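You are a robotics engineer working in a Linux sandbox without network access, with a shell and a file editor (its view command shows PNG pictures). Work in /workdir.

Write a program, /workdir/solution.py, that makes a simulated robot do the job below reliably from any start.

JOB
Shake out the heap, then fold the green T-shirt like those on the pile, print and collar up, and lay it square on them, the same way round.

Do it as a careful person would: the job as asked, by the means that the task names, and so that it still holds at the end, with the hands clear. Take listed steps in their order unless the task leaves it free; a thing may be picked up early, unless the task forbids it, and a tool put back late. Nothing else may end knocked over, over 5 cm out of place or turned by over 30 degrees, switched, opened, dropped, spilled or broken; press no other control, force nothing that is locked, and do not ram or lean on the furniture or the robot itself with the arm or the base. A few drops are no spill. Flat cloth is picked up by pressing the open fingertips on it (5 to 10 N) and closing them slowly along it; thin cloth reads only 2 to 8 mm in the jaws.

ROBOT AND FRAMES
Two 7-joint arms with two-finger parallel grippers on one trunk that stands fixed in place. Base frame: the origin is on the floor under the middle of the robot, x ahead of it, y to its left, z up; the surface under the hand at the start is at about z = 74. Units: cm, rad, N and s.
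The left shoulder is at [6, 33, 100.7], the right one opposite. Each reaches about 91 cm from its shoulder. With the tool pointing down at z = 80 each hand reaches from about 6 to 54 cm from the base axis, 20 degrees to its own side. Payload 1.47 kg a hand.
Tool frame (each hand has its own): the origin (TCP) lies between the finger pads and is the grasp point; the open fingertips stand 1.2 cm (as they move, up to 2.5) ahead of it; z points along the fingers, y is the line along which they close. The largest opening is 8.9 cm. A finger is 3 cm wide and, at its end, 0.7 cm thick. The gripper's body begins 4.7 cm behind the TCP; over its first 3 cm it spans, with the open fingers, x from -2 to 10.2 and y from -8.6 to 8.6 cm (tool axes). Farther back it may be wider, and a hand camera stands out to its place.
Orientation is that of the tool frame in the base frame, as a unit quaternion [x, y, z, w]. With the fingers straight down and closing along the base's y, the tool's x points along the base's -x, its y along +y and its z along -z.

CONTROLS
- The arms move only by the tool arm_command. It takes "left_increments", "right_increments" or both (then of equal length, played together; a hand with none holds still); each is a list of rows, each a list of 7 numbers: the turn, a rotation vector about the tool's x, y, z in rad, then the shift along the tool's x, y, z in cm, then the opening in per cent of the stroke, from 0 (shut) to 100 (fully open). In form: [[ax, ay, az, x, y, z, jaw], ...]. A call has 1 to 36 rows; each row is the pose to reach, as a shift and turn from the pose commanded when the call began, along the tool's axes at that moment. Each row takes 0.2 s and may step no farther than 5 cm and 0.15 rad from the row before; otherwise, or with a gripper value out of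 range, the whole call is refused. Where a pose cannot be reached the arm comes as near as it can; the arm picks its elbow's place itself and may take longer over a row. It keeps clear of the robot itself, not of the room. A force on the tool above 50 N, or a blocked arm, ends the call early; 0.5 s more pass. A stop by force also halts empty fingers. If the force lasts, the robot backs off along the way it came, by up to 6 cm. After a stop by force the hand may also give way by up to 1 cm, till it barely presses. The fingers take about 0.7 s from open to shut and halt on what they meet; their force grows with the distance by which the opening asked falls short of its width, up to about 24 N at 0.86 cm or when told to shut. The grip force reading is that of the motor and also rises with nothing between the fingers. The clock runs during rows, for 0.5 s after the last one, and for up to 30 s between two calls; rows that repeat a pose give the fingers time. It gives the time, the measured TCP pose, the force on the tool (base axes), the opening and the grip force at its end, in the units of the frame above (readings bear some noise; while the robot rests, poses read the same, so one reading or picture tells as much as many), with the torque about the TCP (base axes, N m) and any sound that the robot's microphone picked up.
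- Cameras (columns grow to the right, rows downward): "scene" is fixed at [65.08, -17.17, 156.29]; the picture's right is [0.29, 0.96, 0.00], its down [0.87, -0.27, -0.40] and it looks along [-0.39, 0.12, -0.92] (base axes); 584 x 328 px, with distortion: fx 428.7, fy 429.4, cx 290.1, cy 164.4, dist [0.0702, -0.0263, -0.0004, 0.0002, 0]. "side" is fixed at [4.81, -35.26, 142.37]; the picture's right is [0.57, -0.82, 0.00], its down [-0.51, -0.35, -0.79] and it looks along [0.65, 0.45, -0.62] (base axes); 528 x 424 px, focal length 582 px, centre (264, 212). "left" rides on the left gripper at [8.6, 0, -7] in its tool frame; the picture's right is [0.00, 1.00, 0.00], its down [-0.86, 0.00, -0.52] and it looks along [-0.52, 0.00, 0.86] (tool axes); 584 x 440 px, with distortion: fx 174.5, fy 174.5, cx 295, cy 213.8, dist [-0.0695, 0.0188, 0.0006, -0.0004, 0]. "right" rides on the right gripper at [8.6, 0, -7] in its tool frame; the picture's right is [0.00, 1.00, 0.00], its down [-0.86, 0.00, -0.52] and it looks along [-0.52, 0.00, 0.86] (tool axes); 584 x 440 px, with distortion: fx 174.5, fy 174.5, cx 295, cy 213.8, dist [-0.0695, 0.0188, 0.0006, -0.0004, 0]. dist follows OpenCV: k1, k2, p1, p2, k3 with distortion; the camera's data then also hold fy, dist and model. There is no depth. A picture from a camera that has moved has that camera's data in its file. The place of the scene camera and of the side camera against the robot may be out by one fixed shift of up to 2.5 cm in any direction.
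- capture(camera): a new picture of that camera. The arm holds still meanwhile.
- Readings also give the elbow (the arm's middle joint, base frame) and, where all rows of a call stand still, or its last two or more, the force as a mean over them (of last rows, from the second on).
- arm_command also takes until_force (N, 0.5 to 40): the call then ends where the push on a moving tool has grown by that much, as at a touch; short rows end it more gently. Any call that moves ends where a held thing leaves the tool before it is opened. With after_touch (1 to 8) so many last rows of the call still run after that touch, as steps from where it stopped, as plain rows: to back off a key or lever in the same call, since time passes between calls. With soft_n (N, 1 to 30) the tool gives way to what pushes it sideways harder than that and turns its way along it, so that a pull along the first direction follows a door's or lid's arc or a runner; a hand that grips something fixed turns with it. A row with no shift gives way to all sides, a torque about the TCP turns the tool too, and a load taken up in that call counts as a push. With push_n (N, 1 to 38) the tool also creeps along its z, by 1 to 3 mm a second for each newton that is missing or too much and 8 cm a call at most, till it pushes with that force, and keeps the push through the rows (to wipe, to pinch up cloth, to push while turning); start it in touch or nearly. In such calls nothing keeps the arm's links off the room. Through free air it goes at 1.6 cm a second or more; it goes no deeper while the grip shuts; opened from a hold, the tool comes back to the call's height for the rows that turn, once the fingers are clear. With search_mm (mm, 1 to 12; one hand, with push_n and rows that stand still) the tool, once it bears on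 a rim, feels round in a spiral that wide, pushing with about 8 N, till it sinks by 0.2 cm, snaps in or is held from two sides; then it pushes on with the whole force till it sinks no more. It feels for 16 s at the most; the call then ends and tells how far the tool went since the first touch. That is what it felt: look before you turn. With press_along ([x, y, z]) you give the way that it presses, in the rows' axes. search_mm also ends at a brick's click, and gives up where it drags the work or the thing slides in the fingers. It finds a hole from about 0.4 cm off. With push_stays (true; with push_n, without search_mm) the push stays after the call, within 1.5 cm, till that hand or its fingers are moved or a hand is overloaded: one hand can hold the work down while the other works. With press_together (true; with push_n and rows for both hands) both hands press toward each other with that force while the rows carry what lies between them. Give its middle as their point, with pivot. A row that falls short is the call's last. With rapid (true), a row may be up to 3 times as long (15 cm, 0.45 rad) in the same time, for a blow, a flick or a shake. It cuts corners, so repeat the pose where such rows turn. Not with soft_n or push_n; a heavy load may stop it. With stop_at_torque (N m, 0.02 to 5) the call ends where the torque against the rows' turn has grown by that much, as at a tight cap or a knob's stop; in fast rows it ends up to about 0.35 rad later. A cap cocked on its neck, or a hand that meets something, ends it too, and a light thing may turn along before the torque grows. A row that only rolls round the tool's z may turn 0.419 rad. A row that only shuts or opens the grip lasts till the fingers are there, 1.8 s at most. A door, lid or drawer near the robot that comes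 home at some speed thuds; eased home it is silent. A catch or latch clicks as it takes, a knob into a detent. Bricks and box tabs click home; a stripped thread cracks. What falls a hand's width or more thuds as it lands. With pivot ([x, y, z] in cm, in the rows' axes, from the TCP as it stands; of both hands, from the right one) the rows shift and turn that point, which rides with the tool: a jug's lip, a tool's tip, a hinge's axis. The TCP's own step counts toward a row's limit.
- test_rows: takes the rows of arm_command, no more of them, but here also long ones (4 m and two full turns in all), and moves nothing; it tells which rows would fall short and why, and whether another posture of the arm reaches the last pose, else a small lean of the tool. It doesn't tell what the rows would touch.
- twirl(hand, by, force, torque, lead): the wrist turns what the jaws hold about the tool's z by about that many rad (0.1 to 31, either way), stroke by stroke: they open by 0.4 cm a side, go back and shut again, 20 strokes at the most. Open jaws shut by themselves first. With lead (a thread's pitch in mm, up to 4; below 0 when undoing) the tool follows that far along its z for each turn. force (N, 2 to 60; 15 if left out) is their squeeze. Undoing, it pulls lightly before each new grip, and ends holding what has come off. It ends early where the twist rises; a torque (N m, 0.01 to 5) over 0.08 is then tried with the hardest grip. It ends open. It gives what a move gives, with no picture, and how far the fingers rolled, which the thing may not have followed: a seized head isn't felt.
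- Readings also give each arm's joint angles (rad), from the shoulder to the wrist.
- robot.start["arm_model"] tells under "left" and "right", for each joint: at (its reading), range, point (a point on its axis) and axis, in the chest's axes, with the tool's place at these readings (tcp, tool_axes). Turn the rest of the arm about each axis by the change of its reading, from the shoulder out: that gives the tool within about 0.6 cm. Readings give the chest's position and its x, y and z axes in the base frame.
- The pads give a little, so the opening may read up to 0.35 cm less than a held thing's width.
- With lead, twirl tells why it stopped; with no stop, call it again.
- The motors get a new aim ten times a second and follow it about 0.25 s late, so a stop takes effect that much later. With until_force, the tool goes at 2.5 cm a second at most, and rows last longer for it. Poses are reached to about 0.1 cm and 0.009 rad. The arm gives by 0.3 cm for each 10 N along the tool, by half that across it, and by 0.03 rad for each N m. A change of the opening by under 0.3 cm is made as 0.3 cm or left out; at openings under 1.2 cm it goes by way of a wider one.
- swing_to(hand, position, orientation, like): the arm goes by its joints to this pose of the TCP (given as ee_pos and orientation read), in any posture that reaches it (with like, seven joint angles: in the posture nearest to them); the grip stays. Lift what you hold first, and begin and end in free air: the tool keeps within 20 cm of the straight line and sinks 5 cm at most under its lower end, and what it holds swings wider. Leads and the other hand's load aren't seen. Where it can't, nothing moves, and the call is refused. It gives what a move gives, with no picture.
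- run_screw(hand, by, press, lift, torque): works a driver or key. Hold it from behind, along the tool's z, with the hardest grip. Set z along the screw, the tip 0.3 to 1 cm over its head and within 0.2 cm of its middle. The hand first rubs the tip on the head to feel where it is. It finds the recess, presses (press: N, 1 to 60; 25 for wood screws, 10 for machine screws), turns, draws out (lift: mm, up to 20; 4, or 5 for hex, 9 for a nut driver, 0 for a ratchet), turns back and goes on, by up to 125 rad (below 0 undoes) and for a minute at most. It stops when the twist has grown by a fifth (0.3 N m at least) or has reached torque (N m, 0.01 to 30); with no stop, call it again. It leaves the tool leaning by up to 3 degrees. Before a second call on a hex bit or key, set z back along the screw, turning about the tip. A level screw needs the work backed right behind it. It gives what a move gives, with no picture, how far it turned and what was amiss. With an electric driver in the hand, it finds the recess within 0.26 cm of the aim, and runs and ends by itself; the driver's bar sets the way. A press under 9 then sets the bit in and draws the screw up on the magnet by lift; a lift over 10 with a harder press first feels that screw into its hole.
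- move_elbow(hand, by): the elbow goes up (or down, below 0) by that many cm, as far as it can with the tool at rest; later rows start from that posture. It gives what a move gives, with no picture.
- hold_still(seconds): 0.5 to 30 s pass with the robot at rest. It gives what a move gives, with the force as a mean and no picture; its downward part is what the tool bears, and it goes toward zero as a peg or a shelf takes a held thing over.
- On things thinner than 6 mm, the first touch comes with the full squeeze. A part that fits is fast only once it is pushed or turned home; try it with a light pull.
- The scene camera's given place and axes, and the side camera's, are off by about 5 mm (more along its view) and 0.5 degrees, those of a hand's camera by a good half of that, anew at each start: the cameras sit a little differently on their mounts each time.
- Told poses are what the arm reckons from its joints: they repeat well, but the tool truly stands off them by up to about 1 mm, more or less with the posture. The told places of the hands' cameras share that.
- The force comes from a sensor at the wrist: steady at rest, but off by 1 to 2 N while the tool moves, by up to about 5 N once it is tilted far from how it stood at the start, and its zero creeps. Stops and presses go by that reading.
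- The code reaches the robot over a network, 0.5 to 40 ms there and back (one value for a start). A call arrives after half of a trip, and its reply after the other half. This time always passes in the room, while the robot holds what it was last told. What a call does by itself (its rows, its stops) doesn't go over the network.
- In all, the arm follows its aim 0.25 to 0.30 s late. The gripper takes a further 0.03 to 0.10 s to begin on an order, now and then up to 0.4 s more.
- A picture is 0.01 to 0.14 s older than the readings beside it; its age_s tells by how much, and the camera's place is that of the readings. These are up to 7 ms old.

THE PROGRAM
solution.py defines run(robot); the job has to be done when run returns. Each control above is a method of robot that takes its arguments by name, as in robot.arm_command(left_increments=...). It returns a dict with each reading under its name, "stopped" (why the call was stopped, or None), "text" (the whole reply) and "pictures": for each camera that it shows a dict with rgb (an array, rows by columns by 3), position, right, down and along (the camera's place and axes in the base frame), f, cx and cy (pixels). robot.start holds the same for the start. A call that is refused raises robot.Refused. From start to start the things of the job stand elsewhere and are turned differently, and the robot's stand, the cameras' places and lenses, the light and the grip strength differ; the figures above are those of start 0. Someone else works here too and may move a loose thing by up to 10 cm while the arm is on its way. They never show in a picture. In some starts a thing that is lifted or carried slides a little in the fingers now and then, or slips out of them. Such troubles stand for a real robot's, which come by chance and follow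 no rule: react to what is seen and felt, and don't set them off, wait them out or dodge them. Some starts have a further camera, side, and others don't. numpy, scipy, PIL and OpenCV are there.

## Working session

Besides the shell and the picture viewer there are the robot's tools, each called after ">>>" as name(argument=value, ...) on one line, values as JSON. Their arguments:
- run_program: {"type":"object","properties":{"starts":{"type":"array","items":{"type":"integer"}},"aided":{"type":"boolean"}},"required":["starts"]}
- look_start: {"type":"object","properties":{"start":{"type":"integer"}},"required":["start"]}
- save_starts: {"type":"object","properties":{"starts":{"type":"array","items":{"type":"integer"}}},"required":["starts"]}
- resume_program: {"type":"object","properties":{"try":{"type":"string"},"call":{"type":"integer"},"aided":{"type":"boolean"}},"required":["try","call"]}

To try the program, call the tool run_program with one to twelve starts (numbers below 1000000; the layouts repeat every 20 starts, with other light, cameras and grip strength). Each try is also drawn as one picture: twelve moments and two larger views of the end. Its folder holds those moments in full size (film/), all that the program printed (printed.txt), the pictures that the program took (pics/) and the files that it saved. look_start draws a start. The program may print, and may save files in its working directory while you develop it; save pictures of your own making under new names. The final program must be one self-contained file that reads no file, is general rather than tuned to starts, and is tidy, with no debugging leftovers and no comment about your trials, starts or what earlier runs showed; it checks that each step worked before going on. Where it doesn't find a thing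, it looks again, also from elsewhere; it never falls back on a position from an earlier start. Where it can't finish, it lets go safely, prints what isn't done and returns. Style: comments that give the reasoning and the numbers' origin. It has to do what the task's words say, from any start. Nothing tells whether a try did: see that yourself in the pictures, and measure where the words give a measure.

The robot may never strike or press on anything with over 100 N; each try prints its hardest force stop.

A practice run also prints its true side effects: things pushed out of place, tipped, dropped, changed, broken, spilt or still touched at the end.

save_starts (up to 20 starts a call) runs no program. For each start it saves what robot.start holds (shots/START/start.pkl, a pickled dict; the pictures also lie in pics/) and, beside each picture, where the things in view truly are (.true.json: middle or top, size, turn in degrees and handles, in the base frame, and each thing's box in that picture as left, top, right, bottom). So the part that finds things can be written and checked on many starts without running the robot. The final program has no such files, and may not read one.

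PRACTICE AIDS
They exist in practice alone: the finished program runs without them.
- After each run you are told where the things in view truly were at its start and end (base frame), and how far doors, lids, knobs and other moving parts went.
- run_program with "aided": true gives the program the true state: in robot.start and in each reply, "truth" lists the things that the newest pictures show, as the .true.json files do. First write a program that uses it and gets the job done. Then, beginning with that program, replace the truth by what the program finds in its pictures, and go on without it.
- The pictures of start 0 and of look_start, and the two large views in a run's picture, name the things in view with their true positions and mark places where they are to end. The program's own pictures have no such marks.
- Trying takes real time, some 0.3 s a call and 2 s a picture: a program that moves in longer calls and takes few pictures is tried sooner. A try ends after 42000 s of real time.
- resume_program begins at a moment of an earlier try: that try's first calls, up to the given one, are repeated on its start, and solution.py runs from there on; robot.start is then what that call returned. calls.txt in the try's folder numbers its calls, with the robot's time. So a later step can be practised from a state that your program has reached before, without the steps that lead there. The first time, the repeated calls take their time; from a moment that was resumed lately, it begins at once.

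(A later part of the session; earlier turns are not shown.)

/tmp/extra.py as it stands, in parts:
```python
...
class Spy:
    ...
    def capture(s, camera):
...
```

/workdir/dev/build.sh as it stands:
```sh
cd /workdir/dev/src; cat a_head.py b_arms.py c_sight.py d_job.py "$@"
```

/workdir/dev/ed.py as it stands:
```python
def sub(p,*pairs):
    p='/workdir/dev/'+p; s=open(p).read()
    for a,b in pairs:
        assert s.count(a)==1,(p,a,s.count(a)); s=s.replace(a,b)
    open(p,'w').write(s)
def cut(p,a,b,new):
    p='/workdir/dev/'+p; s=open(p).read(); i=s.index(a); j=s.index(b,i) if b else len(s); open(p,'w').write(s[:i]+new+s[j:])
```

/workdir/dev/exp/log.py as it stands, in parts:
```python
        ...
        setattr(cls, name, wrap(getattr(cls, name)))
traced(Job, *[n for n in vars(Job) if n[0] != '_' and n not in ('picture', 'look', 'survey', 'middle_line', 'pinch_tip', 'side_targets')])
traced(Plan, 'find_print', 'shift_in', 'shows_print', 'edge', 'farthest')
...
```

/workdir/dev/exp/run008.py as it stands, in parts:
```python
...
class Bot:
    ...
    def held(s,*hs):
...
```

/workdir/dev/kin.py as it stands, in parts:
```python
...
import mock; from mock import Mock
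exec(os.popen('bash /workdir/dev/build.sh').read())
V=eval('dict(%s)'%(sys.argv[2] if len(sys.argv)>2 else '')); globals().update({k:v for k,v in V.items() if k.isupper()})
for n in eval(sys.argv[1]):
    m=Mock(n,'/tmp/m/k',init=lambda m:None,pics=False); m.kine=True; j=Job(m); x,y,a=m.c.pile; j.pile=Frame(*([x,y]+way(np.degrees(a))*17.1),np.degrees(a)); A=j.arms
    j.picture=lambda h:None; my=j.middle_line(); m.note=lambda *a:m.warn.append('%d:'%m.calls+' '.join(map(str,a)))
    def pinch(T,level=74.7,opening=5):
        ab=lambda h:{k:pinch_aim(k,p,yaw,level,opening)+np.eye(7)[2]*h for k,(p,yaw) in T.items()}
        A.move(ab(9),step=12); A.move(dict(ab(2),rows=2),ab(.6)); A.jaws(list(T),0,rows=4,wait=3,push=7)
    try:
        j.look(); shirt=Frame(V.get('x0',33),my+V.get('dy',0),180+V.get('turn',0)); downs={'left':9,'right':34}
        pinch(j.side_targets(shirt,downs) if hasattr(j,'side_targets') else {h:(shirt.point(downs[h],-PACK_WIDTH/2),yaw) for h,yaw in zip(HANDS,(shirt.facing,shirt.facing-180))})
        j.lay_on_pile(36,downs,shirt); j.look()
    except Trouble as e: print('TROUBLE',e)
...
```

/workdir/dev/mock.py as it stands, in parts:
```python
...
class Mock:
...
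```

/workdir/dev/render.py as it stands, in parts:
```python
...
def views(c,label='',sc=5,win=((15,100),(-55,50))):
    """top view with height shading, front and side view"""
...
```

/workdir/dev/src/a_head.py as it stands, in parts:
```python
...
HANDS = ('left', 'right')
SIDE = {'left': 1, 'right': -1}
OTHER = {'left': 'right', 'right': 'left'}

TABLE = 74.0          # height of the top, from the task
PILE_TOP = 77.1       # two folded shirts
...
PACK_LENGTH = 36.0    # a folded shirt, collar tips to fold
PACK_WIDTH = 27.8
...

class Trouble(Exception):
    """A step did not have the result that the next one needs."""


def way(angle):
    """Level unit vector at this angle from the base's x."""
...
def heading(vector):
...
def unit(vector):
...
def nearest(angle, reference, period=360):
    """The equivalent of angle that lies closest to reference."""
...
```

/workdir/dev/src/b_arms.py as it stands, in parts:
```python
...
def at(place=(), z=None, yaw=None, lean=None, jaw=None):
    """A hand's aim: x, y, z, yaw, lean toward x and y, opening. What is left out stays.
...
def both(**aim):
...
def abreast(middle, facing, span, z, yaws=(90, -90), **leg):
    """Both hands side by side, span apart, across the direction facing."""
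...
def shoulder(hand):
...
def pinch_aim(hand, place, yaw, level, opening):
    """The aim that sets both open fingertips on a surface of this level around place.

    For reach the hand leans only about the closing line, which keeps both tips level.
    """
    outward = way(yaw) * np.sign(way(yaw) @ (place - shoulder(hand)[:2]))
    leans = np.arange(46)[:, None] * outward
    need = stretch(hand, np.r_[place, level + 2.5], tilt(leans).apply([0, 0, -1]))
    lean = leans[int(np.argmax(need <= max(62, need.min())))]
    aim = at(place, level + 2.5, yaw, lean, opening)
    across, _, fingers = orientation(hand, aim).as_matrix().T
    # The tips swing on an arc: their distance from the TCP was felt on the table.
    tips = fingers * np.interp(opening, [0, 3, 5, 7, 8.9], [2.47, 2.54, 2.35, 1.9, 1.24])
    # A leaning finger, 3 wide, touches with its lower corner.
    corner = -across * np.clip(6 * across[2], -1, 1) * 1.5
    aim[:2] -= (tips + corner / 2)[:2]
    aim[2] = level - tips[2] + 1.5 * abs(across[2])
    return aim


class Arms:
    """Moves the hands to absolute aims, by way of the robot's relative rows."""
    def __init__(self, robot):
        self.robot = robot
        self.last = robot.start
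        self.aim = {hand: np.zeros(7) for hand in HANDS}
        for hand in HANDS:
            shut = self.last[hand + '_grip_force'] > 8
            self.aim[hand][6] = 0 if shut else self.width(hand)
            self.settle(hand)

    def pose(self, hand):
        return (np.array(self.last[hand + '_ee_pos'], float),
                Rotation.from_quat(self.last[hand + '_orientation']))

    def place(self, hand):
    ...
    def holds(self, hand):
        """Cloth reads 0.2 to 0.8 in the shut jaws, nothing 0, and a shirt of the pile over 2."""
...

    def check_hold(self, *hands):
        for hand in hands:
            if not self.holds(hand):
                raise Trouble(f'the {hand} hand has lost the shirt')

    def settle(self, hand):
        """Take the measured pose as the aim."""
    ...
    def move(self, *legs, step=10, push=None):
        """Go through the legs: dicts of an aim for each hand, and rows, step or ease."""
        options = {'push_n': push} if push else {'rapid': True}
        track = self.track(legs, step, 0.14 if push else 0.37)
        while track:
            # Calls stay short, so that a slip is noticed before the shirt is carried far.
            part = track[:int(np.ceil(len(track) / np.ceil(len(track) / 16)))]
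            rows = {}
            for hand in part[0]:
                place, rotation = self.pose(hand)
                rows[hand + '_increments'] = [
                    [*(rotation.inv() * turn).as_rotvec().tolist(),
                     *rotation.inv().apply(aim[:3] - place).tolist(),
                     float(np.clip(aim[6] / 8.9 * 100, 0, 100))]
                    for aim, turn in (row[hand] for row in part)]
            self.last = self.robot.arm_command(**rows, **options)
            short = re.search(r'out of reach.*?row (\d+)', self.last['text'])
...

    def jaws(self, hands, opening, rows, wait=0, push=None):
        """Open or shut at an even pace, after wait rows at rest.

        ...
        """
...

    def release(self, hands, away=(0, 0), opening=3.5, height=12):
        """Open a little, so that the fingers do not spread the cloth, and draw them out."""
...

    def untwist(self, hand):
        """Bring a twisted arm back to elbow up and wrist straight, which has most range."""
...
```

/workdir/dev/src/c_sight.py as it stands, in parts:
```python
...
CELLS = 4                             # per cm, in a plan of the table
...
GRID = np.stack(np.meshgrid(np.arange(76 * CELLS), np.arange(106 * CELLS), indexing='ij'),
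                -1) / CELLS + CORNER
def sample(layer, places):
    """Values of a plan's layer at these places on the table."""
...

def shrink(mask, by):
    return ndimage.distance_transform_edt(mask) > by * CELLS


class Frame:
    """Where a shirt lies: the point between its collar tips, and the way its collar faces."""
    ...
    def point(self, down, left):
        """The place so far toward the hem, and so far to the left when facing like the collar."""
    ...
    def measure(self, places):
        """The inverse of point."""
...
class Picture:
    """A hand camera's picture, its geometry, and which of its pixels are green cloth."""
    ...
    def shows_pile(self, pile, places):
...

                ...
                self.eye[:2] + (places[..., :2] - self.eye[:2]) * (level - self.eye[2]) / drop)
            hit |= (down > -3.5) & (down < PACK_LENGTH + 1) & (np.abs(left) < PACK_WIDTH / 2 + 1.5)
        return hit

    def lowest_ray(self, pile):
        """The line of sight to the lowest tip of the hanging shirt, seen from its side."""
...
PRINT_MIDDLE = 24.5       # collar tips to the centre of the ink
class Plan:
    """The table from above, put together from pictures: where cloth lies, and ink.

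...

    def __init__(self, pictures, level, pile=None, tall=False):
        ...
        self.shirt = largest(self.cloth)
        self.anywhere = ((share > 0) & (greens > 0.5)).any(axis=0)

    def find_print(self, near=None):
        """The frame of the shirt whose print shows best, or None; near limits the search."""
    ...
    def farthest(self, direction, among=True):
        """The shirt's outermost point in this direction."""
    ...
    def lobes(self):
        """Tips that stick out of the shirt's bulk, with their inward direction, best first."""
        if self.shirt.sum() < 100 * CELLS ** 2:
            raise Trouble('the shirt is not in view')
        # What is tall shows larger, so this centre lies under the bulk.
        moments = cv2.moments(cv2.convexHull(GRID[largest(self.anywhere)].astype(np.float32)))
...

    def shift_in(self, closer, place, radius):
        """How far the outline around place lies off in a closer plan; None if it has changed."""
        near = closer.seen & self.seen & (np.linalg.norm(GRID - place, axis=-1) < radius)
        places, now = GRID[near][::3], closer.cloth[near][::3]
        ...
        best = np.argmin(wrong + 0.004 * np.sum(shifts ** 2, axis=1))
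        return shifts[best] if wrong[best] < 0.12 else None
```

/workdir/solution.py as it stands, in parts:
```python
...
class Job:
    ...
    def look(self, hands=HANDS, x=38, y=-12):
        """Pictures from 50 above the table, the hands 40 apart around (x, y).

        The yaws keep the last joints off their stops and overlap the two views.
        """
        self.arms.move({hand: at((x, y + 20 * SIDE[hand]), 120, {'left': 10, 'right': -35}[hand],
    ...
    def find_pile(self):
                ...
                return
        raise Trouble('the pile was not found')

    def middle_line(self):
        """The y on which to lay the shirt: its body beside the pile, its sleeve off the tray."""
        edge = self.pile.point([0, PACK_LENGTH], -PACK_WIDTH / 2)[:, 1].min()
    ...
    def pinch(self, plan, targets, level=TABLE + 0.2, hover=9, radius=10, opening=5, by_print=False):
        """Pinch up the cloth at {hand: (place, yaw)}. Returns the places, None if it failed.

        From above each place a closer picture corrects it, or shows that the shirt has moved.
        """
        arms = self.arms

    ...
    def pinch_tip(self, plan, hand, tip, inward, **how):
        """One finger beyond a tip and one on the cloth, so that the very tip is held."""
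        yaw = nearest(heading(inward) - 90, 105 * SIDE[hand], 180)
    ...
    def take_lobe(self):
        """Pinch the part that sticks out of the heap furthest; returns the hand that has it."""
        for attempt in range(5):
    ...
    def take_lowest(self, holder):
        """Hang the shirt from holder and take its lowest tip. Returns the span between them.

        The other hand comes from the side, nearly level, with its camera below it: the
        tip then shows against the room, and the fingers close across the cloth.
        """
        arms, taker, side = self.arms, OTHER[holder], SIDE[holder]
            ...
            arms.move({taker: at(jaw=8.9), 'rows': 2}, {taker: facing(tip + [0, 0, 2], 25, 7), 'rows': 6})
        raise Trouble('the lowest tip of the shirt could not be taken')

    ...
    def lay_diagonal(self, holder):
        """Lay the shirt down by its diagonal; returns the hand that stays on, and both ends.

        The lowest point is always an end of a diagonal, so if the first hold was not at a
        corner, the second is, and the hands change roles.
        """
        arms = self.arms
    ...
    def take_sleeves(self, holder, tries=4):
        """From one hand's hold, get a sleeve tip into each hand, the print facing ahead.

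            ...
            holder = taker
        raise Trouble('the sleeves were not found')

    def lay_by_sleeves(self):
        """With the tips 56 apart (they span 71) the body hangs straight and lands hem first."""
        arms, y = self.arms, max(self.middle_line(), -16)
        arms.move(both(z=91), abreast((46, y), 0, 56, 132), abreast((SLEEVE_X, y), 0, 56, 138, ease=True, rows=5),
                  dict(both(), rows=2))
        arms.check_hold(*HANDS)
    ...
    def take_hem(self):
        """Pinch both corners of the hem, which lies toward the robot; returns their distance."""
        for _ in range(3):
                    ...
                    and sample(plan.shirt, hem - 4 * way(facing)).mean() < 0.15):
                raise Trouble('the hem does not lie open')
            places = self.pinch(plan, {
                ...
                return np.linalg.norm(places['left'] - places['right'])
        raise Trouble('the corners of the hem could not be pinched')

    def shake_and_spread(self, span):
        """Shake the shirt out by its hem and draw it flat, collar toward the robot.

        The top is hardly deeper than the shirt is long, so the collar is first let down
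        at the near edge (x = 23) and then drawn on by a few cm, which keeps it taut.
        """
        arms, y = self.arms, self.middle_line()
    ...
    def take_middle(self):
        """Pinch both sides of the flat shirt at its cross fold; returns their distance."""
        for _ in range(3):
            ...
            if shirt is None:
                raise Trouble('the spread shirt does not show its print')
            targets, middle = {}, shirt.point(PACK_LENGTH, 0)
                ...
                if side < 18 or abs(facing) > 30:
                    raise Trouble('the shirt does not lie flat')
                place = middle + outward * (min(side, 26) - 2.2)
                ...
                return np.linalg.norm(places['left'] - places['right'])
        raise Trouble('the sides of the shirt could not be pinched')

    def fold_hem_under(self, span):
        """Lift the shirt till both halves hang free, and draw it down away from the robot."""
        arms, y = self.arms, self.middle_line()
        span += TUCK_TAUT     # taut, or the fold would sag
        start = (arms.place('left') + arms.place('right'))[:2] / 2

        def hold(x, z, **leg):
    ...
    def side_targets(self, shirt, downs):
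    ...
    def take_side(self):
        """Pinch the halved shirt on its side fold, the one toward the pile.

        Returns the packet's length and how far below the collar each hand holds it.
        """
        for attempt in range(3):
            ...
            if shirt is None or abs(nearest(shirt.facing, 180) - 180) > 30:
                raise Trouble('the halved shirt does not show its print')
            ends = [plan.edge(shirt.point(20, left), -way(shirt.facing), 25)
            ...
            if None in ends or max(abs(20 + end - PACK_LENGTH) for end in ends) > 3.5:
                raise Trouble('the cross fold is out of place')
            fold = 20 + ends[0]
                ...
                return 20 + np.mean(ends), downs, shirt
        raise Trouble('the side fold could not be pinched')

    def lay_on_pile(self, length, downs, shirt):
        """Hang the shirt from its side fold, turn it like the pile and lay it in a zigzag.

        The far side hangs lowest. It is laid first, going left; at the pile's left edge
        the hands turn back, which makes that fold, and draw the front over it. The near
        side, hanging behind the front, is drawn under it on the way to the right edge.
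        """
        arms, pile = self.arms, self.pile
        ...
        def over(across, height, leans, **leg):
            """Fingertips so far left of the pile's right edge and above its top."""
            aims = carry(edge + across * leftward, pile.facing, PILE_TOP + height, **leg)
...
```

```bash
cd /workdir/dev; cp -r src /tmp/src_011; mkdir -p old; cp -r src old/src_011; cat > src/d_job.py <<'E'
# ---------------------------------------------------------------- the job

class Job:
    def __init__(self, robot):
        self.robot = robot
        self.arms = Arms(robot)
        self.casts = {}         # each camera's colour cast, from its first picture
        self.pile = None
        self.on_pile = False    # whether the shirt has been put on the pile
        self.strict = True      # whether there is time left to redo a poor fold

    # ------------------------------------------------------------ looking

    def picture(self, hand):
        picture = Picture(self.robot.capture(camera=hand)['pictures'][hand], self.casts.get(hand))
        self.casts[hand] = picture.cast
        return picture

    def track_pile(self, picture):
        """The pile may be moved at any time, so it is found anew wherever it shows."""
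        self.pile = Plan([picture], PILE_TOP).find_print(self.pile) or self.pile

    def look(self, hands=HANDS, x=38, y=-12):
        """Pictures from 50 above the table, the hands 40 apart around (x, y).

        The yaws keep the last joints off their stops and overlap the two views.
        """
        yaws = {'left': 10, 'right': -35}
        self.arms.move({hand: at((x, y + 20 * SIDE[hand]), 120, yaws[hand], (8, 0), OPEN)
                        for hand in hands}, step=12)
        for hand in hands:
            self.arms.untwist(hand)
        pictures = [self.picture(hand) for hand in hands]
        if hands[0] == 'left':
            self.track_pile(pictures[0])
        return pictures

    def survey(self, hands=HANDS, level=TABLE + 0.4):
        pictures = self.look(hands)
        return Plan(pictures, level, self.pile)

    def find_pile(self):
        for x, y in ((38, -12), (38, 4), (54, 0), (46, -24)):
            self.look(x=x, y=y)
            if self.pile:
                return
        raise Trouble('the pile was not found')

    def middle_line(self):
        """The y on which to lay the shirt: its body beside the pile, its sleeve off the tray."""
        edge = self.pile.point([0, PILE_LENGTH], -HALF_PILE)[:, 1].min()
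        return float(np.clip(edge - HALF_BODY - 6, -18, -12))

    def off_pile(self, place, margin):
        """The nearest place that is at least margin from the pile."""
        down, left = self.pile.measure(place)
        beside = HALF_PILE + margin + left
        beyond = PILE_LENGTH / 2 + margin - abs(down - PILE_LENGTH / 2)
        if min(beside, beyond) <= 0:
            return place
        if beside < beyond:
            return self.pile.point(down, left - beside)
        return self.pile.point(down + np.sign(down - PILE_LENGTH / 2) * beyond, left)

    # ------------------------------------------------------------ taking hold

    def pinch(self, targets, level=TABLE + 0.2, opening=5, hover=9, correct=None):
        """Pinch up the cloth at {hand: (place, yaw)}. Returns the places, None if it failed.

        correct(closer plan, place) gives a better place from a picture taken above it,
        or None if the shirt has moved.
        """
        arms = self.arms

        def above(height):
            return {hand: pinch_aim(hand, place, yaw, level + height, opening)
                    for hand, (place, yaw) in targets.items()}

        arms.move(above(hover), step=12)
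        for hand, (place, yaw) in list(targets.items()) if correct else ():
            place = correct(Plan([self.picture(hand)], level + 0.2, self.pile), place)
            if place is None:
                return None
            # The fingers are 3 wide and must come down on neither the pile nor the tray.
            x, y = self.off_pile(place, 3.5)
            targets[hand] = (np.array([x, max(y, RIGHT_LIMIT)]), yaw)
        arms.move(dict(above(2), rows=2), above(0.6))
        arms.jaws(list(targets), 0, rows=4, wait=3, push=7)    # the task asks for 5 to 10 N
        if all(arms.holds(hand) for hand in targets):
            return {hand: place for hand, (place, _) in targets.items()}
        arms.release(list(targets))
        return None

    def pinch_tip(self, plan, hand, tip, inward, **how):
        """One finger beyond a tip and one on the cloth, so that the very tip is held."""
        yaw = nearest(heading(inward) - 90, 105 * SIDE[hand], 180)
        return self.pinch({hand: (tip + 2.1 * inward, yaw)}, correct=plan.follow, **how)

    def take_lobe(self):
        """Pinch the part that sticks out of the heap furthest; returns the hand that has it."""
        for attempt in range(6):
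            plan = Plan(self.look(), TABLE + 1, self.pile, tall=True)
            # Seen from both its sides, the heap's height does not widen it.
            x, y = GRID[plan.shirt].mean(axis=0) if plan.shirt.any() else (55, -24 + attempt % 2 * 28)
            pictures = self.look(x=np.clip(x + 9, 38, 68), y=np.clip(y, -24, 4))
            plan = Plan(pictures, TABLE + 1, self.pile, tall=True)
            choices = [(hand, tip, inward) for tip, inward in plan.lobes() for hand in HANDS
                       if np.linalg.norm(tip - shoulder(hand)[:2]) < 76      # in reach
                       and tip[0] > NEAR_EDGE + 2 and tip[1] > RIGHT_LIMIT - 2
                       and np.allclose(self.off_pile(tip, 4), tip)]
            if not choices:
                continue
            hand, tip, inward = choices[attempt // 3 * 2 % len(choices)]
            self.arms.move({OTHER[hand]: at((38, -12 - 24 * SIDE[hand]), 120)}, step=12)
            if self.pinch_tip(plan, hand, tip, inward, level=TABLE + 0.8, hover=15):
                return hand
        raise Trouble('the heap could not be found or pinched')

    def take_back(self):
        """Pinch the shirt off the pile, in the middle, where the fingers meet no edge of that."""
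        for down in (18, 12, 24):
            if self.pinch({'left': (self.pile.point(down, 0), 90)}, level=PACKET_PRESSED):
                self.on_pile = False
                return 'left'
        self.on_pile = False
        raise Trouble('the shirt could not be taken off the pile')

    def take_lowest(self, holder):
        """Hang the shirt from holder and take its lowest tip. Returns the span between them.

        The other hand comes from the side, nearly level, with its camera below it: the
        tip then shows against the room, and the fingers close across the cloth.
        """
        arms, taker, side = self.arms, OTHER[holder], SIDE[holder]
        top = np.array([50, -4 + 10 * side, 165])      # the arm's full reach
        bearing = 100 * side
        ahead = np.r_[way(bearing) * np.sin(np.radians(75)), -np.cos(np.radians(75))]
        aside = np.r_[way(bearing - 90 * side), 0]

        def facing(tip, back, out=0.0):
            return {taker: at(tip - back * ahead + out * aside, None, bearing - 360 * side,
                              way(bearing) * 75, OPEN)}

        def sight():
            picture = self.picture(taker)
            return picture.eye, picture.lowest_ray(self.pile)

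        if arms.place(holder)[2] < 100:
            arms.move({holder: at(z=104), taker: at(yaw=-110 * side)})
        arms.move({holder: at(top, None, 90 * side, (0, 0)), 'ease': True,
                   **facing(np.r_[top[:2], 84], 27, 7)}, {holder: at(), 'rows': 3}, step=12)
        for _ in range(3):
            arms.check_hold(holder)
            # A first line of sight, cut with the upright plane under the holding hand.
            eye, ray = sight()
            tip = eye + ray * ((top - eye)[:2] @ way(bearing)) / (ray[:2] @ way(bearing))
            for back, out in ((15, -5), (9, 3)):       # closer ones, each cut with the one before
                tip[2] = max(tip[2], 80.5)
                arms.move(dict(facing(tip + 1.6 * UP, back, out), rows=3))
                (old_eye, old_ray), (eye, ray) = (eye, ray), sight()
                depth = np.linalg.lstsq(np.c_[ray, -old_ray], old_eye - eye, rcond=None)[0][0]
                expected = (tip - eye) @ ray
                tip = eye + ray * np.clip(depth, expected - back / 2, expected + back / 2)
            # 1.6 above the tip it fills the 3 wide fingers; the camera must clear the table.
            arms.move(dict(facing(np.r_[tip[:2], max(tip[2] + 1.6, 84)], -0.3), rows=3))
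            arms.jaws([taker], 0, rows=4)
            if arms.holds(taker):
                return min(np.linalg.norm(tip - top), DIAGONAL + 4)
            arms.move({taker: at(jaw=OPEN), 'rows': 2}, dict(facing(tip + 2 * UP, 25, 7), rows=6))
        raise Trouble('the lowest tip of the shirt could not be taken')

    # ------------------------------------------------------------ spreading

    def lay_diagonal(self, holder, at_corner):
        """Lay the shirt down by its diagonal; returns the hand that stays on, and both ends.

        The lowest point is always an end of a diagonal, so if the first hold was not at a
        corner, the second is, and the hands change roles.
        """
        arms, middle = self.arms, np.array([40, -10.0])
        for changes in range(4):
            span, taker, side = self.take_lowest(holder), OTHER[holder], SIDE[holder]
            yaws = (90, -270) if holder == 'left' else (270, -90)
            # Its own weight stretches the hanging shirt by 3; it is carried without that.
            arms.move({holder: at((46, -4 + 26 * side), 146),
                       taker: at((46, -4 - 10 * side), 104, lean=way(100 * side) * 55)},
                      abreast(middle, 10, span - 3, 122, yaws), dict(both(), rows=2))
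            arms.check_hold(*HANDS)
            if changes == 3 or span > DIAGONAL - 6 and (at_corner or changes):
                break
            arms.move({holder: at(jaw=OPEN), 'rows': 3})
            holder = taker
        # Drawn 10 degrees to the left, the trailing part stays off the pile.
        end = abreast(middle + 35 * way(10), 10, span - 3, 80, yaws)
        end['left'][2] = 83     # this hand ends over the pile
        arms.move(abreast(middle + 8 * way(10), 10, span - 3, 113, yaws), end, step=7)
        arms.check_hold(*HANDS)
        ends = {hand: arms.place(hand)[:2] for hand in HANDS}
        arms.release([taker], opening=4)
        return holder, ends

    def take_trailing(self, ends):
        """Pinch the sleeve that trails behind the diagonal; returns the hand, or None.

        20 behind that line the outline is 15 in from the end with the hem's corner, but
        only 5 from the end with the other sleeve.
        """
        arms = self.arms
        leftward = unit(ends['left'] - ends['right'])
        backward = way(heading(leftward) + 90)
        along, behind = (GRID - ends['right']) @ leftward, (GRID - ends['right']) @ backward
        for _ in range(4):
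            holding = arms.holding()
            plan = self.survey([hand for hand in HANDS if hand not in holding])
            if area(plan.shirt & (behind > 26)) < 80:       # an open shirt has 300 there
                return None
            band = plan.shirt & (np.abs(behind - 20) < 2)
            sleeve_end = 'right' if (along[band] < 11).any() else 'left'
            outward = unit(backward - SIDE[sleeve_end] * leftward)
            chest = (np.abs(along - 36 - 5 * SIDE[sleeve_end]) < 12) & (np.abs(behind - 13) < 8)
            # Each hand must get its own side's sleeve; if the back is up, they are swapped.
            taker = OTHER[sleeve_end] if area(plan.pale * chest) > 10 else sleeve_end
            if holding and (holding != [sleeve_end] or taker == sleeve_end):
                arms.release(holding, opening=4)
            elif self.pinch_tip(plan, taker, plan.farthest(outward, behind > 24), -outward):
                return taker
        return None

    def take_sleeves(self, holder, at_corner):
        """From one hand's hold, get a sleeve tip into each hand, the print facing ahead."""
        for _ in range(4):
            holder, ends = self.lay_diagonal(holder, at_corner)
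            taker = self.take_trailing(ends)
            if taker and self.arms.holds(OTHER[taker]):
                return
            holder, at_corner = taker or holder, True
            if not self.arms.holds(holder):
                break
        raise Trouble('the sleeves were not found')

    def lay_by_sleeves(self):
        """With the tips 56 apart (they span 71) the body hangs straight and lands hem first.

        The hem touches down while moving ahead, so that it trails and is not turned under.
        """
        arms, y = self.arms, max(self.middle_line(), -16)

        def hold(x, z, **leg):
            return abreast((x, y), 0, 56, z, **leg)

        arms.move(both(z=91), hold(46, 132), hold(26, 138, ease=True, rows=5),
                  hold(26, 138, rows=2))
        arms.check_hold(*HANDS)
        arms.move(hold(28, 130), hold(44, 121), hold(80, 80), step=7)
        arms.check_hold(*HANDS)
        arms.release(HANDS)

    def take_hem(self):
        """Pinch both corners of the hem, which lies toward the robot; returns their distance."""
        for _ in range(3):
            plan = self.survey()
            near = GRID[..., 0] < plan.farthest((-1, 0))[0] + 20
            left, right = (plan.farthest((-1, SIDE[hand]), near) for hand in HANDS)
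            width, facing = np.linalg.norm(left - right), heading(left - right) - 90
            hem = np.linspace(left, right, 12)[1:-1]
            if not (abs(width - 2 * HALF_BODY) < 8
                    and sample(plan.shirt, hem + 4 * way(facing)).mean() > 0.85
                    and sample(plan.shirt, hem - 4 * way(facing)).mean() < 0.15):
                raise Trouble('the hem does not lie open')
            # 1.7 in from both edges, the corner is between the fingers.
            places = self.pinch({
                hand: (corner + 1.7 * (way(facing) - SIDE[hand] * way(facing + 90)),
                       facing + 90 * SIDE[hand]) for hand, corner in zip(HANDS, (left, right))},
                correct=plan.follow)
            if places:
                return np.linalg.norm(places['left'] - places['right'])
        raise Trouble('the corners of the hem could not be pinched')

    def shake_and_spread(self, span):
        """Shake the shirt out by its hem and draw it flat, collar toward the robot.

        The top is hardly deeper than the shirt is long, so the collar is let down just
        before its near edge and drawn up over it, which keeps the shirt taut.
        """
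        arms, y = self.arms, self.middle_line()

        def hold(x, z, **leg):
            return abreast((x, y), 0, max(span + 1, 42.5), z, **leg)

        arms.move(hold(48, 104), hold(44, 144, ease=True), step=12)
        arms.check_hold(*HANDS)
        arms.move(*[hold(44, z, step=13) for z in (154, 154, 142, 142) * 2],
                  hold(SPREAD_X, 146, ease=True, rows=6), hold(SPREAD_X, 146, rows=2))
        arms.check_hold(*HANDS)
        arms.move(hold(SPREAD_X + 2, 136), hold(83, 81), hold(86, 78), step=6)
        arms.check_hold(*HANDS)
        arms.release(HANDS)

    # ------------------------------------------------------------ folding

    def take_middle(self):
        """Pinch both sides of the flat shirt at its cross fold; returns their distance."""
        for _ in range(3):
            plan = self.survey()
            shirt = plan.find_print()
            if shirt is None:
                raise Trouble('the spread shirt does not show its print')
            targets, middle = {}, shirt.point(CROSS_FOLD, 0)
            facing = nearest(shirt.facing + 180, 0)
            for hand in HANDS:
                outward = way(facing + 90) * SIDE[hand]
                side = plan.edge(middle, outward, 30) or HALF_BODY
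                if side < HALF_BODY - 5 or abs(facing) > 30:
                    raise Trouble('the shirt does not lie flat')
                place = middle + outward * (min(side, HALF_BODY + 2.5) - 2.2)
                targets[hand] = (place, facing + 90 * SIDE[hand])
            places = self.pinch(targets, correct=plan.confirm)
            if places:
                return np.linalg.norm(places['left'] - places['right'])
        raise Trouble('the sides of the shirt could not be pinched')

    def fold_hem_under(self, span):
        """Lift the shirt till both halves hang free, and draw it down away from the robot.

        The hands keep 1 wider than they took it, or the fold would sag. The path is shallow
        where the ends touch down, so that these trail.
        """
        arms, y = self.arms, self.middle_line()
        start = (arms.place('left')[0] + arms.place('right')[0]) / 2

        def hold(x, z, **leg):
            return abreast((x, y), 0, span + 1, z, **leg)

        arms.move(hold(start - 6, 98), hold(start - 14, 116), hold(22, 116, ease=True),
                  hold(22, 116, rows=2), step=8)
        arms.check_hold(*HANDS)
        arms.move(hold(24, 110), hold(42, 102), hold(62, 83), hold(67, 77.5), step=6)
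        arms.check_hold(*HANDS)
        arms.release(HANDS, away=(1, 0), opening=3)

    def take_side(self):
        """Pinch the halved shirt on its side fold, the one toward the pile.

        Returns its frame, its length, and how far below the collar each hand holds it.
        """
        for _ in range(3):
            plan = self.survey(level=TABLE + 0.8)
            shirt = plan.find_print()
            if shirt is None or abs(nearest(shirt.facing, 180) - 180) > 30:
                raise Trouble('the halved shirt does not show its print')
            folds = [20 + (plan.edge(shirt.point(20, left), -way(shirt.facing), 25) or 0)
                     for left in (-HALF_PILE, 0, HALF_PILE)]
            if np.abs(np.subtract(folds, CROSS_FOLD)).max() > (2.2 if self.strict else 5):
                raise Trouble('the cross fold is out of place')
            # The hem lies hidden below and ends about 28 from the fold; the left hand must
            # catch it too. Any nearer than 23, the hands would touch.
            downs = {'left': folds[0] - HEM_GRIP, 'right': folds[0] - 2}
            targets = {hand: (shirt.point(downs[hand], -HALF_PILE),
                              nearest(shirt.facing, 180) + SIDE_YAW[hand]) for hand in HANDS}
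            # The hands turn while they are still apart.
            self.arms.move({hand: at(place + [0, 4 if hand == 'left' else -20], 102, yaw, (0, 0))
                            for hand, (place, yaw) in targets.items()})
            # Four layers need a wider bite than two.
            if self.pinch(targets, TABLE + 0.5, opening=SIDE_OPENING, correct=plan.confirm):
                return shirt, np.mean(folds), downs
        raise Trouble('the side fold could not be pinched')

    def lay_on_pile(self, shirt, length, downs):
        """Hang the shirt from its side fold, turn it like the pile and lay it in a zigzag.

        The far side hangs lowest. It is laid first, going left; at the pile's left edge
        the hands turn back, which makes that fold, and draw the front over it. The near
        side, hanging behind the front, is drawn under it on the way to the right edge.
        """
        arms = self.arms
        span, grip = downs['right'] - downs['left'], (downs['left'] + downs['right']) / 2

        def carry(middle, facing, z, **leg):
            aims = {hand: at(middle + way(facing) * SIDE[hand] * span / 2, z,
                             facing + SIDE_YAW[hand], (0, 0)) for hand in HANDS}
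            # The left wrist meets its stop 25 degrees short of the arm's own direction.
            left = aims['left']
            left[3] = max(left[3], heading(left[:3] - shoulder('left')) + 25)
            return dict(aims, **leg)

        start, facing = shirt.point(grip, 4 - HALF_PILE), nearest(shirt.facing, 180)
        arms.move(carry(start, facing, 90), carry(start, facing, 126), step=9)
        arms.check_hold(*HANDS)
        self.track_pile(self.picture('left'))
        pile, leftward = self.pile, way(self.pile.facing + 90)
        edge = pile.point(LAY_MIDDLE - length / 2 + grip, -HALF_PILE)

        def over(across, height, leans, ahead=0, **leg):
            """Fingertips so far left of the pile's right edge and above its top."""
            aims = carry(edge + across * leftward + ahead * way(pile.facing), pile.facing,
                         PILE_TOP + height, **leg)
            for hand, lean in zip(HANDS, leans):
                aims[hand][:3] += 2.5 * np.r_[-leftward * way(lean)[1], way(lean)[0]]
                aims[hand][4:6] = leftward * lean
            return aims

        goal = edge - 10 * leftward
        arms.move(*[carry(start + (goal - start) * part, facing + (pile.facing - facing) * part,
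                          126 + 6 * min(1, 3 * part)) for part in np.linspace(0.1, 1, 10)],
                  over(ZIG[0][0] - 6, 52, (0, 35), SHEAR, ease=True),
                  over(ZIG[0][0] - 6, 52, (0, 35), SHEAR, rows=3), step=9)
        arms.check_hold(*HANDS)
        # The right arm gets to the pile's left edge only with its fingers pointing there.
        arms.move(over(*ZIG[0], (0, 45), SHEAR), over(*ZIG[1], (0, 60), SHEAR), step=5)
        arms.check_hold(*HANDS)
        self.on_pile = True
        arms.move(over(*ZIG[2], (0, 60), SHEAR / 2), over(*ZIG[3], (7, 15)), over(*ZIG[4], (15, 15)), step=4)
        arms.check_hold(*HANDS)
        arms.release(HANDS, away=-leftward, opening=2.5, height=5)
        arms.move({'left': at(z=100, lean=(0, 0)), 'right': at((36, -20), 105)})

    def pat_flat(self):
        """Press the side folds down, as they stand up in loops, most of all at the corners."""
        for down, left in PATS:
            place, yaw = self.pile.point(down, left), self.pile.facing + 90
            above, pressed = ({'left': pinch_aim('left', place, yaw, PACKET_PRESSED + height, 7)}
                              for height in (5, 0))
            self.arms.move(above, dict(pressed, step=3), dict(pressed, rows=2))
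            self.arms.move(above)

    def check_packet(self):
        """Measure the laid shirt from straight above, against the task's 2.5 and 1.5."""
        pile = self.pile
        self.arms.move({'left': at(pile.point(PILE_LENGTH / 2, 3.5), 118, pile.facing + 90, (0, 0))})
        picture = self.picture('left')
        shirt = Plan([picture], PACKET_TOP).find_print(pile)
        if shirt is None:
            raise Trouble('the folded shirt does not show its print')
        down, left = pile.measure(shirt.point(PRINT_MIDDLE, 0))
        if (abs(down - PRINT_MIDDLE) > 3 or abs(left) > 2.5
                or abs(nearest(shirt.facing - pile.facing, 0)) > 6):
            raise Trouble('the shirt does not lie square on the pile')
        # The folds are round, so the outline lies halfway up the shirt.
        down, left = pile.measure(GRID[Plan([picture], (PILE_TOP + PACKET_TOP) / 2 + 0.6).shirt])
        if down.min() < -3:
            raise Trouble('something sticks out at the collar')
        for out, along, size in ((down, left, PILE_LENGTH), (left, down, HALF_PILE),
                                 (-left, down, HALF_PILE)):
            # How far each strip reaches, of twelve that run toward this edge.
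            strips = np.digitize(along, np.linspace(along.min(), along.max(), 13)[1:-1])
            reach = [out[strips == strip].max() for strip in np.unique(strips)]
            if abs(np.median(reach) - size) > 2.2:
                raise Trouble("an edge of the shirt is off the pile's")
            if max(reach) > min(np.median(reach) + 2, size + 3):
                raise Trouble('something sticks out of the folded shirt')

    # ------------------------------------------------------------ the whole

    def regroup(self):
        """After a mishap, part the hands; returns the one that still has the shirt, if any."""
        arms = self.arms
        holder = next(iter(arms.holding()), None)
        arms.move(dict({hand: at(jaw=5) for hand in HANDS if hand != holder}, rows=3),
                  {hand: at(z=max(arms.place(hand)[2], 90)) for hand in HANDS})
        for hand in ('right', 'left'):      # at the pile, the right hand is under the left arm
            x, y, z = arms.place(hand)
            y = -10 + SIDE[hand] * max(SIDE[hand] * (y + 10), 20)
            arms.move({hand: at((x, y))},
                      {hand: at((45, y), np.clip(z, 112, 150), 90 * SIDE[hand], (0, 0))})
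        return holder

    def attempt(self, first):
        """The whole job, from wherever the shirt is now."""
        holder = None if first else self.regroup()
        if self.pile is None:
            self.find_pile()
        if holder is None:
            holder = self.take_back() if self.on_pile else self.take_lobe()
        self.on_pile = False
        # Only a lobe of the untouched heap can be trusted to be a corner.
        self.take_sleeves(holder, at_corner=first)
        self.lay_by_sleeves()
        self.shake_and_spread(self.take_hem())
        self.fold_hem_under(self.take_middle())
        self.lay_on_pile(*self.take_side())
        self.pat_flat()
        self.check_packet()

    def let_go(self):
        """Put down what a hand still holds, in the middle of the table, and clear the hands."""
        holder = self.regroup()
        if holder:
            self.arms.move({holder: at((50, -10), 112)}, {holder: at((62, -10), 80)}, step=6)
            self.arms.release([holder])


SPREAD_X, HEM_GRIP, SIDE_OPENING, LAY_MIDDLE, SHEAR = 18, 25.5, 6, 16.7, 0
SIDE_YAW = {'left': 12, 'right': -188}
ZIG = [(8.5, 48), (32, 26), (28, 19), (4.4, 4.5), (2.9, 2)]
PATS = [(31, -10.5), (11, -10.5), (11, 10.5), (31, 10.5), (31, 2)]


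def run(robot):
    job = Job(robot)
    for attempt in range(8):
        # A pass takes about 150 s; none is begun after 600 s.
        job.strict = job.arms.last['t'] < 400 and attempt < 6
        try:
            job.attempt(first=attempt == 0)
            print('The shirt is folded and lies on the pile.')
            return
        except (Trouble, robot.Refused) as trouble:
            reason = str(trouble)
            print(f'Pass {attempt + 1}: {reason}.')
        if job.arms.last['t'] > 600:
            break
    try:
        job.let_go()
    except (Trouble, robot.Refused) as trouble:
        print(f'While letting go: {trouble}.')
    print(f'Not done: the shirt is not neatly folded on the pile, as {reason}.')
E
python3 - <<'E'
from ed import sub,cut
cut('src/a_head.py','TABLE = 74.0','class Trouble','''UP = np.array([0, 0, 1.0])
OPEN = 8.9            # the jaws' full stroke

TABLE = 74.0          # height of the top, from the task
NEAR_EDGE = 23.0      # its edge toward the robot
RIGHT_LIMIT = -46.5   # the tray of bottles stands beyond y = -51; a hand needs 4.5 beside it

# Measures from pictures of the shirt lying flat and of those on the pile.
HALF_BODY = 23.5      # middle line to side seam
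DIAGONAL = 73.6       # sleeve tip to the opposite corner of the hem
PILE_LENGTH = 35.5    # a shirt on the pile, collar tips to fold
HALF_PILE = 13.9      # half its width
PILE_TOP = 77.1       # height of its print
CROSS_FOLD = 37.0     # where to fold for that length: fold and drooping collar take up the rest
PACKET_TOP = 80.3     # height of the print of a shirt laid loosely on the pile
PACKET_PRESSED = 78.8     # the same under fingers that press with about 5 N


''')
sub('src/a_head.py',("OTHER = {'left': 'right', 'right': 'left'}\n\n","OTHER = {'left': 'right', 'right': 'left'}\n"))
sub('src/b_arms.py',("""    def check_hold(self""","""    def holding(self):
        return [hand for hand in HANDS if self.holds(hand)]

    def check_hold(self"""),("aim[6] / 8.9 * 100","aim[6] / OPEN * 100"),("[0, 3, 5, 7, 8.9]","[0, 3, 5, 7, OPEN]"),
("""                    self.settle(hand)
                raise Trouble(""","""                    self.settle(hand)
                # Open fingers that were pressed on cloth are told to have lost it as they rise.
                if 'left the tool' in (self.last['stopped'] or '') and all(
                        aim[6] > 0 for aim in self.aim.values()):
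                    return self.move(legs[-1], step=step)
                raise Trouble("""),
("""        options = {'push_n'""","""        options = {'push_n'"""))
sub('src/c_sight.py',("(down < PACK_LENGTH + 1) & (np.abs(left) < PACK_WIDTH / 2 + 1.5)","(down < PILE_LENGTH + 1.5) & (np.abs(left) < HALF_PILE + 1.5)"),
("def shrink(mask, by):","def area(layer):\n    return layer.sum() / CELLS ** 2\n\n\ndef shrink(mask, by):"),
("""        if self.shirt.sum() < 100 * CELLS ** 2:
            raise Trouble('the shirt is not in view')
""","""        if area(self.shirt) < 100:
            return []
"""),
("    def shift_in(self, closer, place, radius):","    def shift_in(self, closer, place):"),("axis=-1) < radius)","axis=-1) < 8)"),
("""        return shifts[best] if wrong[best] < 0.12 else None
""","""        return shifts[best] if wrong[best] < 0.12 else None

    def follow(self, closer, place):
        \"\"\"A place that was found by the outline, as the closer plan has it.\"\"\"
        shift = self.shift_in(closer, place)
        return None if shift is None else place + shift

    def confirm(self, closer, place):
        \"\"\"A place that was found by the print, if the closer plan shows the shirt unmoved.\"\"\"
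        shift = self.shift_in(closer, place)
        return None if shift is None or np.linalg.norm(shift) > 1.8 else place
"""))
E
bash build.sh > /tmp/s.py; python3 -m pyflakes /tmp/s.py 2>&1 | head; awk 'length>100' /tmp/s.py
```

```text
python3.13: No module named pyflakes
            x, y = GRID[plan.shirt].mean(axis=0) if plan.shirt.any() else (55, -24 + attempt % 2 * 28)
        arms.move(over(*ZIG[2], (0, 60), SHEAR / 2), over(*ZIG[3], (7, 15)), over(*ZIG[4], (15, 15)), step=4)
        self.arms.move({'left': at(pile.point(PILE_LENGTH / 2, 3.5), 118, pile.facing + 90, (0, 0))})
```

```bash
cd /workdir/dev; python3 - <<'E'
from ed import sub,cut
sub('src/c_sight.py',("axis=-1) < 8)\n        places, now","axis=-1) < self.radius)\n        places, now"),
("        self.anywhere = ((share > 0) & (greens > 0.5)).any(axis=0)\n","        self.anywhere = ((share > 0) & (greens > 0.5)).any(axis=0)\n        self.radius = 6 if tall else 10     # so far around a tip the cloth lies low\n"))
cut('src/b_arms.py','    def jaws(self','    def release','''    def shut(self, hands, push=None):
        """Shut the fingers slowly; with push, they first get 0.6 s to bear on the cloth.

        Rows that change only the opening each wait for the fingers; a wiggle of
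        0.7 degrees makes them plain rows of 0.2 s.
        """
        still = {hand: at() for hand in hands}
        closing = [{hand: at(yaw=self.aim[hand][3] + 0.7 * (i % 2),
                             jaw=self.aim[hand][6] * (1 - i / 4)) for hand in hands}
                   for i in range(1, 5)]
        self.move(*[still] * (3 if push else 0), *closing, push=push)
        if any(self.width(hand) > 1 for hand in hands):     # the gripper was slow to begin
            self.move(dict(still, rows=2))

''')
sub('src/d_job.py',("arms.jaws(list(targets), 0, rows=4, wait=3, push=7)","arms.shut(list(targets), push=7)"),("arms.jaws([taker], 0, rows=4)","arms.shut([taker])"),
("""        for hand, (place, yaw) in list(targets.items()) if correct else ():
            place = correct(Plan([self.picture(hand)], level + 0.2, self.pile), place)
            if place is None:
                return None
            # The fingers are 3 wide and must come down on neither the pile nor the tray.
            x, y = self.off_pile(place, 3.5)
            targets[hand] = (np.array([x, max(y, RIGHT_LIMIT)]), yaw)
""","""        if correct:
            for hand, (place, yaw) in list(targets.items()):
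                place = correct(Plan([self.picture(hand)], level + 0.2, self.pile), place)
                if place is None:
                    return None
                # The fingers are 3 wide and must come down on neither the pile nor the tray.
                x, y = self.off_pile(place, 3.5)
                targets[hand] = (np.array([x, max(y, RIGHT_LIMIT)]), yaw)
"""),
("""            # Seen from both its sides, the heap's height does not widen it.
            x, y = GRID[plan.shirt].mean(axis=0) if plan.shirt.any() else (55, -24 + attempt % 2 * 28)
""","""            x, y = 59, (-24, 4)[attempt % 2]       # where to look if nothing shows from there
            if plan.shirt.any():
                x, y = GRID[plan.shirt].mean(axis=0)
            # Seen from both its sides, the heap's height does not widen it.
"""),
("""        arms.check_hold(*HANDS)
        self.on_pile = True
""","""        arms.check_hold(*HANDS)
"""),
("""        # The right arm gets to the pile's left edge""","""        self.on_pile = True
        # The right arm gets to the pile's left edge"""),
("""        self.arms.move({'left': at(pile.point(PILE_LENGTH / 2, 3.5), 118, pile.facing + 90, (0, 0))})
""","""        middle = pile.point(PILE_LENGTH / 2, 3.5)       # the camera is 8.6 right of the hand
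        self.arms.move({'left': at(middle, 118, pile.facing + 90, (0, 0), OPEN)})
"""))
sub('kin.py',("A.jaws(list(T),0,rows=4,wait=3,push=7)","A.shut(list(T),push=7)"),("downs={'left':9,'right':34}","downs={'left':11.5,'right':35}"),
("pinch(j.side_targets(shirt,downs) if hasattr(j,'side_targets') else {h:(shirt.point(downs[h],-PACK_WIDTH/2),yaw) for h,yaw in zip(HANDS,(shirt.facing,shirt.facing-180))})",
 "T={h:(shirt.point(downs[h],-HALF_PILE),shirt.facing+SIDE_YAW[h]) for h in HANDS}; A.move({h:at(p+[0,4 if h=='left' else -20],102,yaw,(0,0)) for h,(p,yaw) in T.items()}); pinch(T); j.track_pile=lambda p:None"),
("j.lay_on_pile(36,downs,shirt); j.look()","j.lay_on_pile(shirt,37,downs); j.pat_flat(); j.look()"),("j.picture=lambda h:None;","j.picture=lambda h:None; j.track_pile=lambda p:None;"))
sub('exp/log.py',("('picture', 'look', 'survey', 'middle_line', 'pinch_tip', 'side_targets')","('picture', 'look', 'survey', 'middle_line', 'pinch_tip', 'off_pile', 'track_pile')"))
E
python3 kin.py "range(20)" 2>&1 | sed -E 's/[0-9]+:(right j5\/j7 limit 0.2|arms [78]-1[234] -?[0-9.]+)( \| )?//g' | cut -c1-220
```

```text
0 [51.6 26.1  8. ] 9:arms 4-4 1.4 | 10:arms 4-4 1.4
1 [44.9 28.5  8. ] 7:arms 4-4 1.0 | 9:arms 4-4 1.4 | 10:arms 4-4 1.4
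2 [51.8 29.1 -7. ] 7:arms 4-4 1.1 | 8:arms 4-4 1.4 | 9:arms 13-8 1.3 | 10:arms 13-8 0.3
3 [ 53.6  26.8 -11. ] 7:arms 4-4 0.9 | 8:arms 4-4 1.2 | 9:arms 13-8 0.6 | 10:arms 13-8 -0.3
4 [ 47.5  26.4 -11. ] 7:arms 4-4 0.4 | 9:right trunk 0.3 | 9:arms 4-4 1.5 | 10:arms 4-4 1.5 | 10:arms 13-8 1.2
5 [50.2 27.5  1. ] 7:arms 4-4 1.2 | 9:arms 4-4 1.4 | 10:arms 4-4 1.4
6 [47.9 25.8  5. ] 7:arms 4-4 1.0 | 9:arms 4-4 1.4 | 10:arms 4-4 1.4
7 [50.3 31.  -1. ] 6:arms 4-4 0.1 | 7:arms 4-4 1.4 | 9:arms 4-4 1.4 | 10:arms 4-4 1.4 | 10:arms 13-8 1.3
8 [45.5 24.8 12. ] 7:arms 4-4 1.0 | 9:arms 4-4 1.4 | 10:arms 4-4 1.4
9 [49.2 26.7 -8. ] 7:arms 4-4 0.7 | 9:arms 4-4 1.4 | 10:arms 4-4 1.4 | 10:arms 13-8 1.2
10 [48.3 27.7 -6. ] 7:arms 4-4 0.7 | 9:arms 4-4 1.4 | 10:arms 4-4 1.4
11 [46.7 28.8  1. ] 6:arms 4-4 0.2 | 7:arms 4-4 0.9 | 9:arms 4-4 1.4 | 10:arms 4-4 1.4
12 [49.5 25.5  0. ] 7:arms 4-4 0.9 | 9:arms 4-4 1.4 | 10:arms 4-4 1.4
13 [52.5 24.3 -5. ] 7:arms 4-4 1.1 | 9:arms 4-4 1.4 | 10:arms 4-4 1.4 | 10:arms 13-8 1.3
14 [52.4 26.1  0. ] 7:arms 4-4 1.5 | 9:arms 4-4 1.4 | 10:arms 4-4 1.4
15 [47.2 28.3  1. ] 6:arms 4-4 0.1 | 7:arms 4-4 0.9 | 9:arms 4-4 1.4 | 10:arms 4-4 1.4
16 [55.5 24.8 12. ] 9:arms 4-4 1.4 | 10:arms 4-4 1.4
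17 [46.6 29.1  5. ] 7:arms 4-4 1.1 | 9:arms 4-4 1.4 | 10:arms 4-4 1.4
18 [50.6 28.1 -3. ] 7:arms 4-4 1.1 | 9:arms 4-4 1.4 | 10:arms 4-4 1.4
19 [ 52.9  27.7 -12. ] 7:arms 4-4 0.8 | 8:arms 4-4 1.1 | 8:arms 12-5 1.4 | 8:arms 11-5 1.4 | 9:arms 13-8 0.6 | 10:arms 13-8 -0.4
```

```bash
cd /workdir/dev; nproc; python3 - <<'E'
from ed import sub
sub('src/d_job.py',("'right': folds[0] - 2}","'right': folds[0] - 1.7}"))
E
cat > kin2.py <<'E'
"""kinematics of regroup + hang from each phase of the side fold"""
import sys,os,numpy as np,copy
sys.path.insert(0,'/workdir/dev')
import mock; from mock import Mock
exec(os.popen('bash /workdir/dev/build.sh').read())
class Stop(Exception): pass
for n in eval(sys.argv[1]):
  for phase in range(4):
    for lost in HANDS:
      m=Mock(n,'/tmp/m/k',init=lambda m:None,pics=False); m.kine=True; j=Job(m); x,y,a=m.c.pile; j.pile=Frame(*([x,y]+way(np.degrees(a))*17.1),np.degrees(a)); A=j.arms
      j.picture=lambda h:None; j.track_pile=lambda p:None; my=j.middle_line(); m.note=lambda *a:m.warn.append('%d:'%m.calls+' '.join(map(str,a)))
      j.look(); shirt=Frame(33,my,180); downs={'left':11.5,'right':35.3}
      T={h:(shirt.point(downs[h],-HALF_PILE),shirt.facing+SIDE_YAW[h]) for h in HANDS}; A.move({h:at(p+[0,4 if h=='left' else -20],102,yaw,(0,0)) for h,(p,yaw) in T.items()}); j.pinch(T)
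      k=[0]
      def ch(*h):
          if k[0]==phase: raise Stop
          k[0]+=1
      A.check_hold=ch
      try: j.lay_on_pile(shirt,37,downs)
      except Stop: pass
      m.warn.clear(); m.calls=0; A.holding=lambda:[OTHER[lost]]; k[0]=phase
      try: j.take_lowest(j.regroup())
      except Stop: pass
      except Trouble as e: m.warn.append('TROUBLE %s'%e)
      print(n,phase,lost,' | '.join(w.replace('near ','') for w in m.warn if 'j5/j7' not in w))
E
python3 kin2.py "(3,8,7)" | cut -c1-250
```

```text
2
3 0 left 
3 0 right 
3 1 left 1:arms 4-4 1.2
3 1 right 1:arms 4-4 1.2 | 1:arms 13-3 1.1
3 2 left 
3 2 right 
3 3 left 1:arms 13-8 -1.1
3 3 right 1:arms 13-8 -1.1
8 0 left 
8 0 right 
8 1 left 
8 1 right 
8 2 left 
8 2 right 
8 3 left 
8 3 right 
7 0 left 
7 0 right 
7 1 left 
7 1 right 
7 2 left 
7 2 right 
7 3 left 1:arms 13-8 0.6
7 3 right 1:arms 13-8 0.6
```

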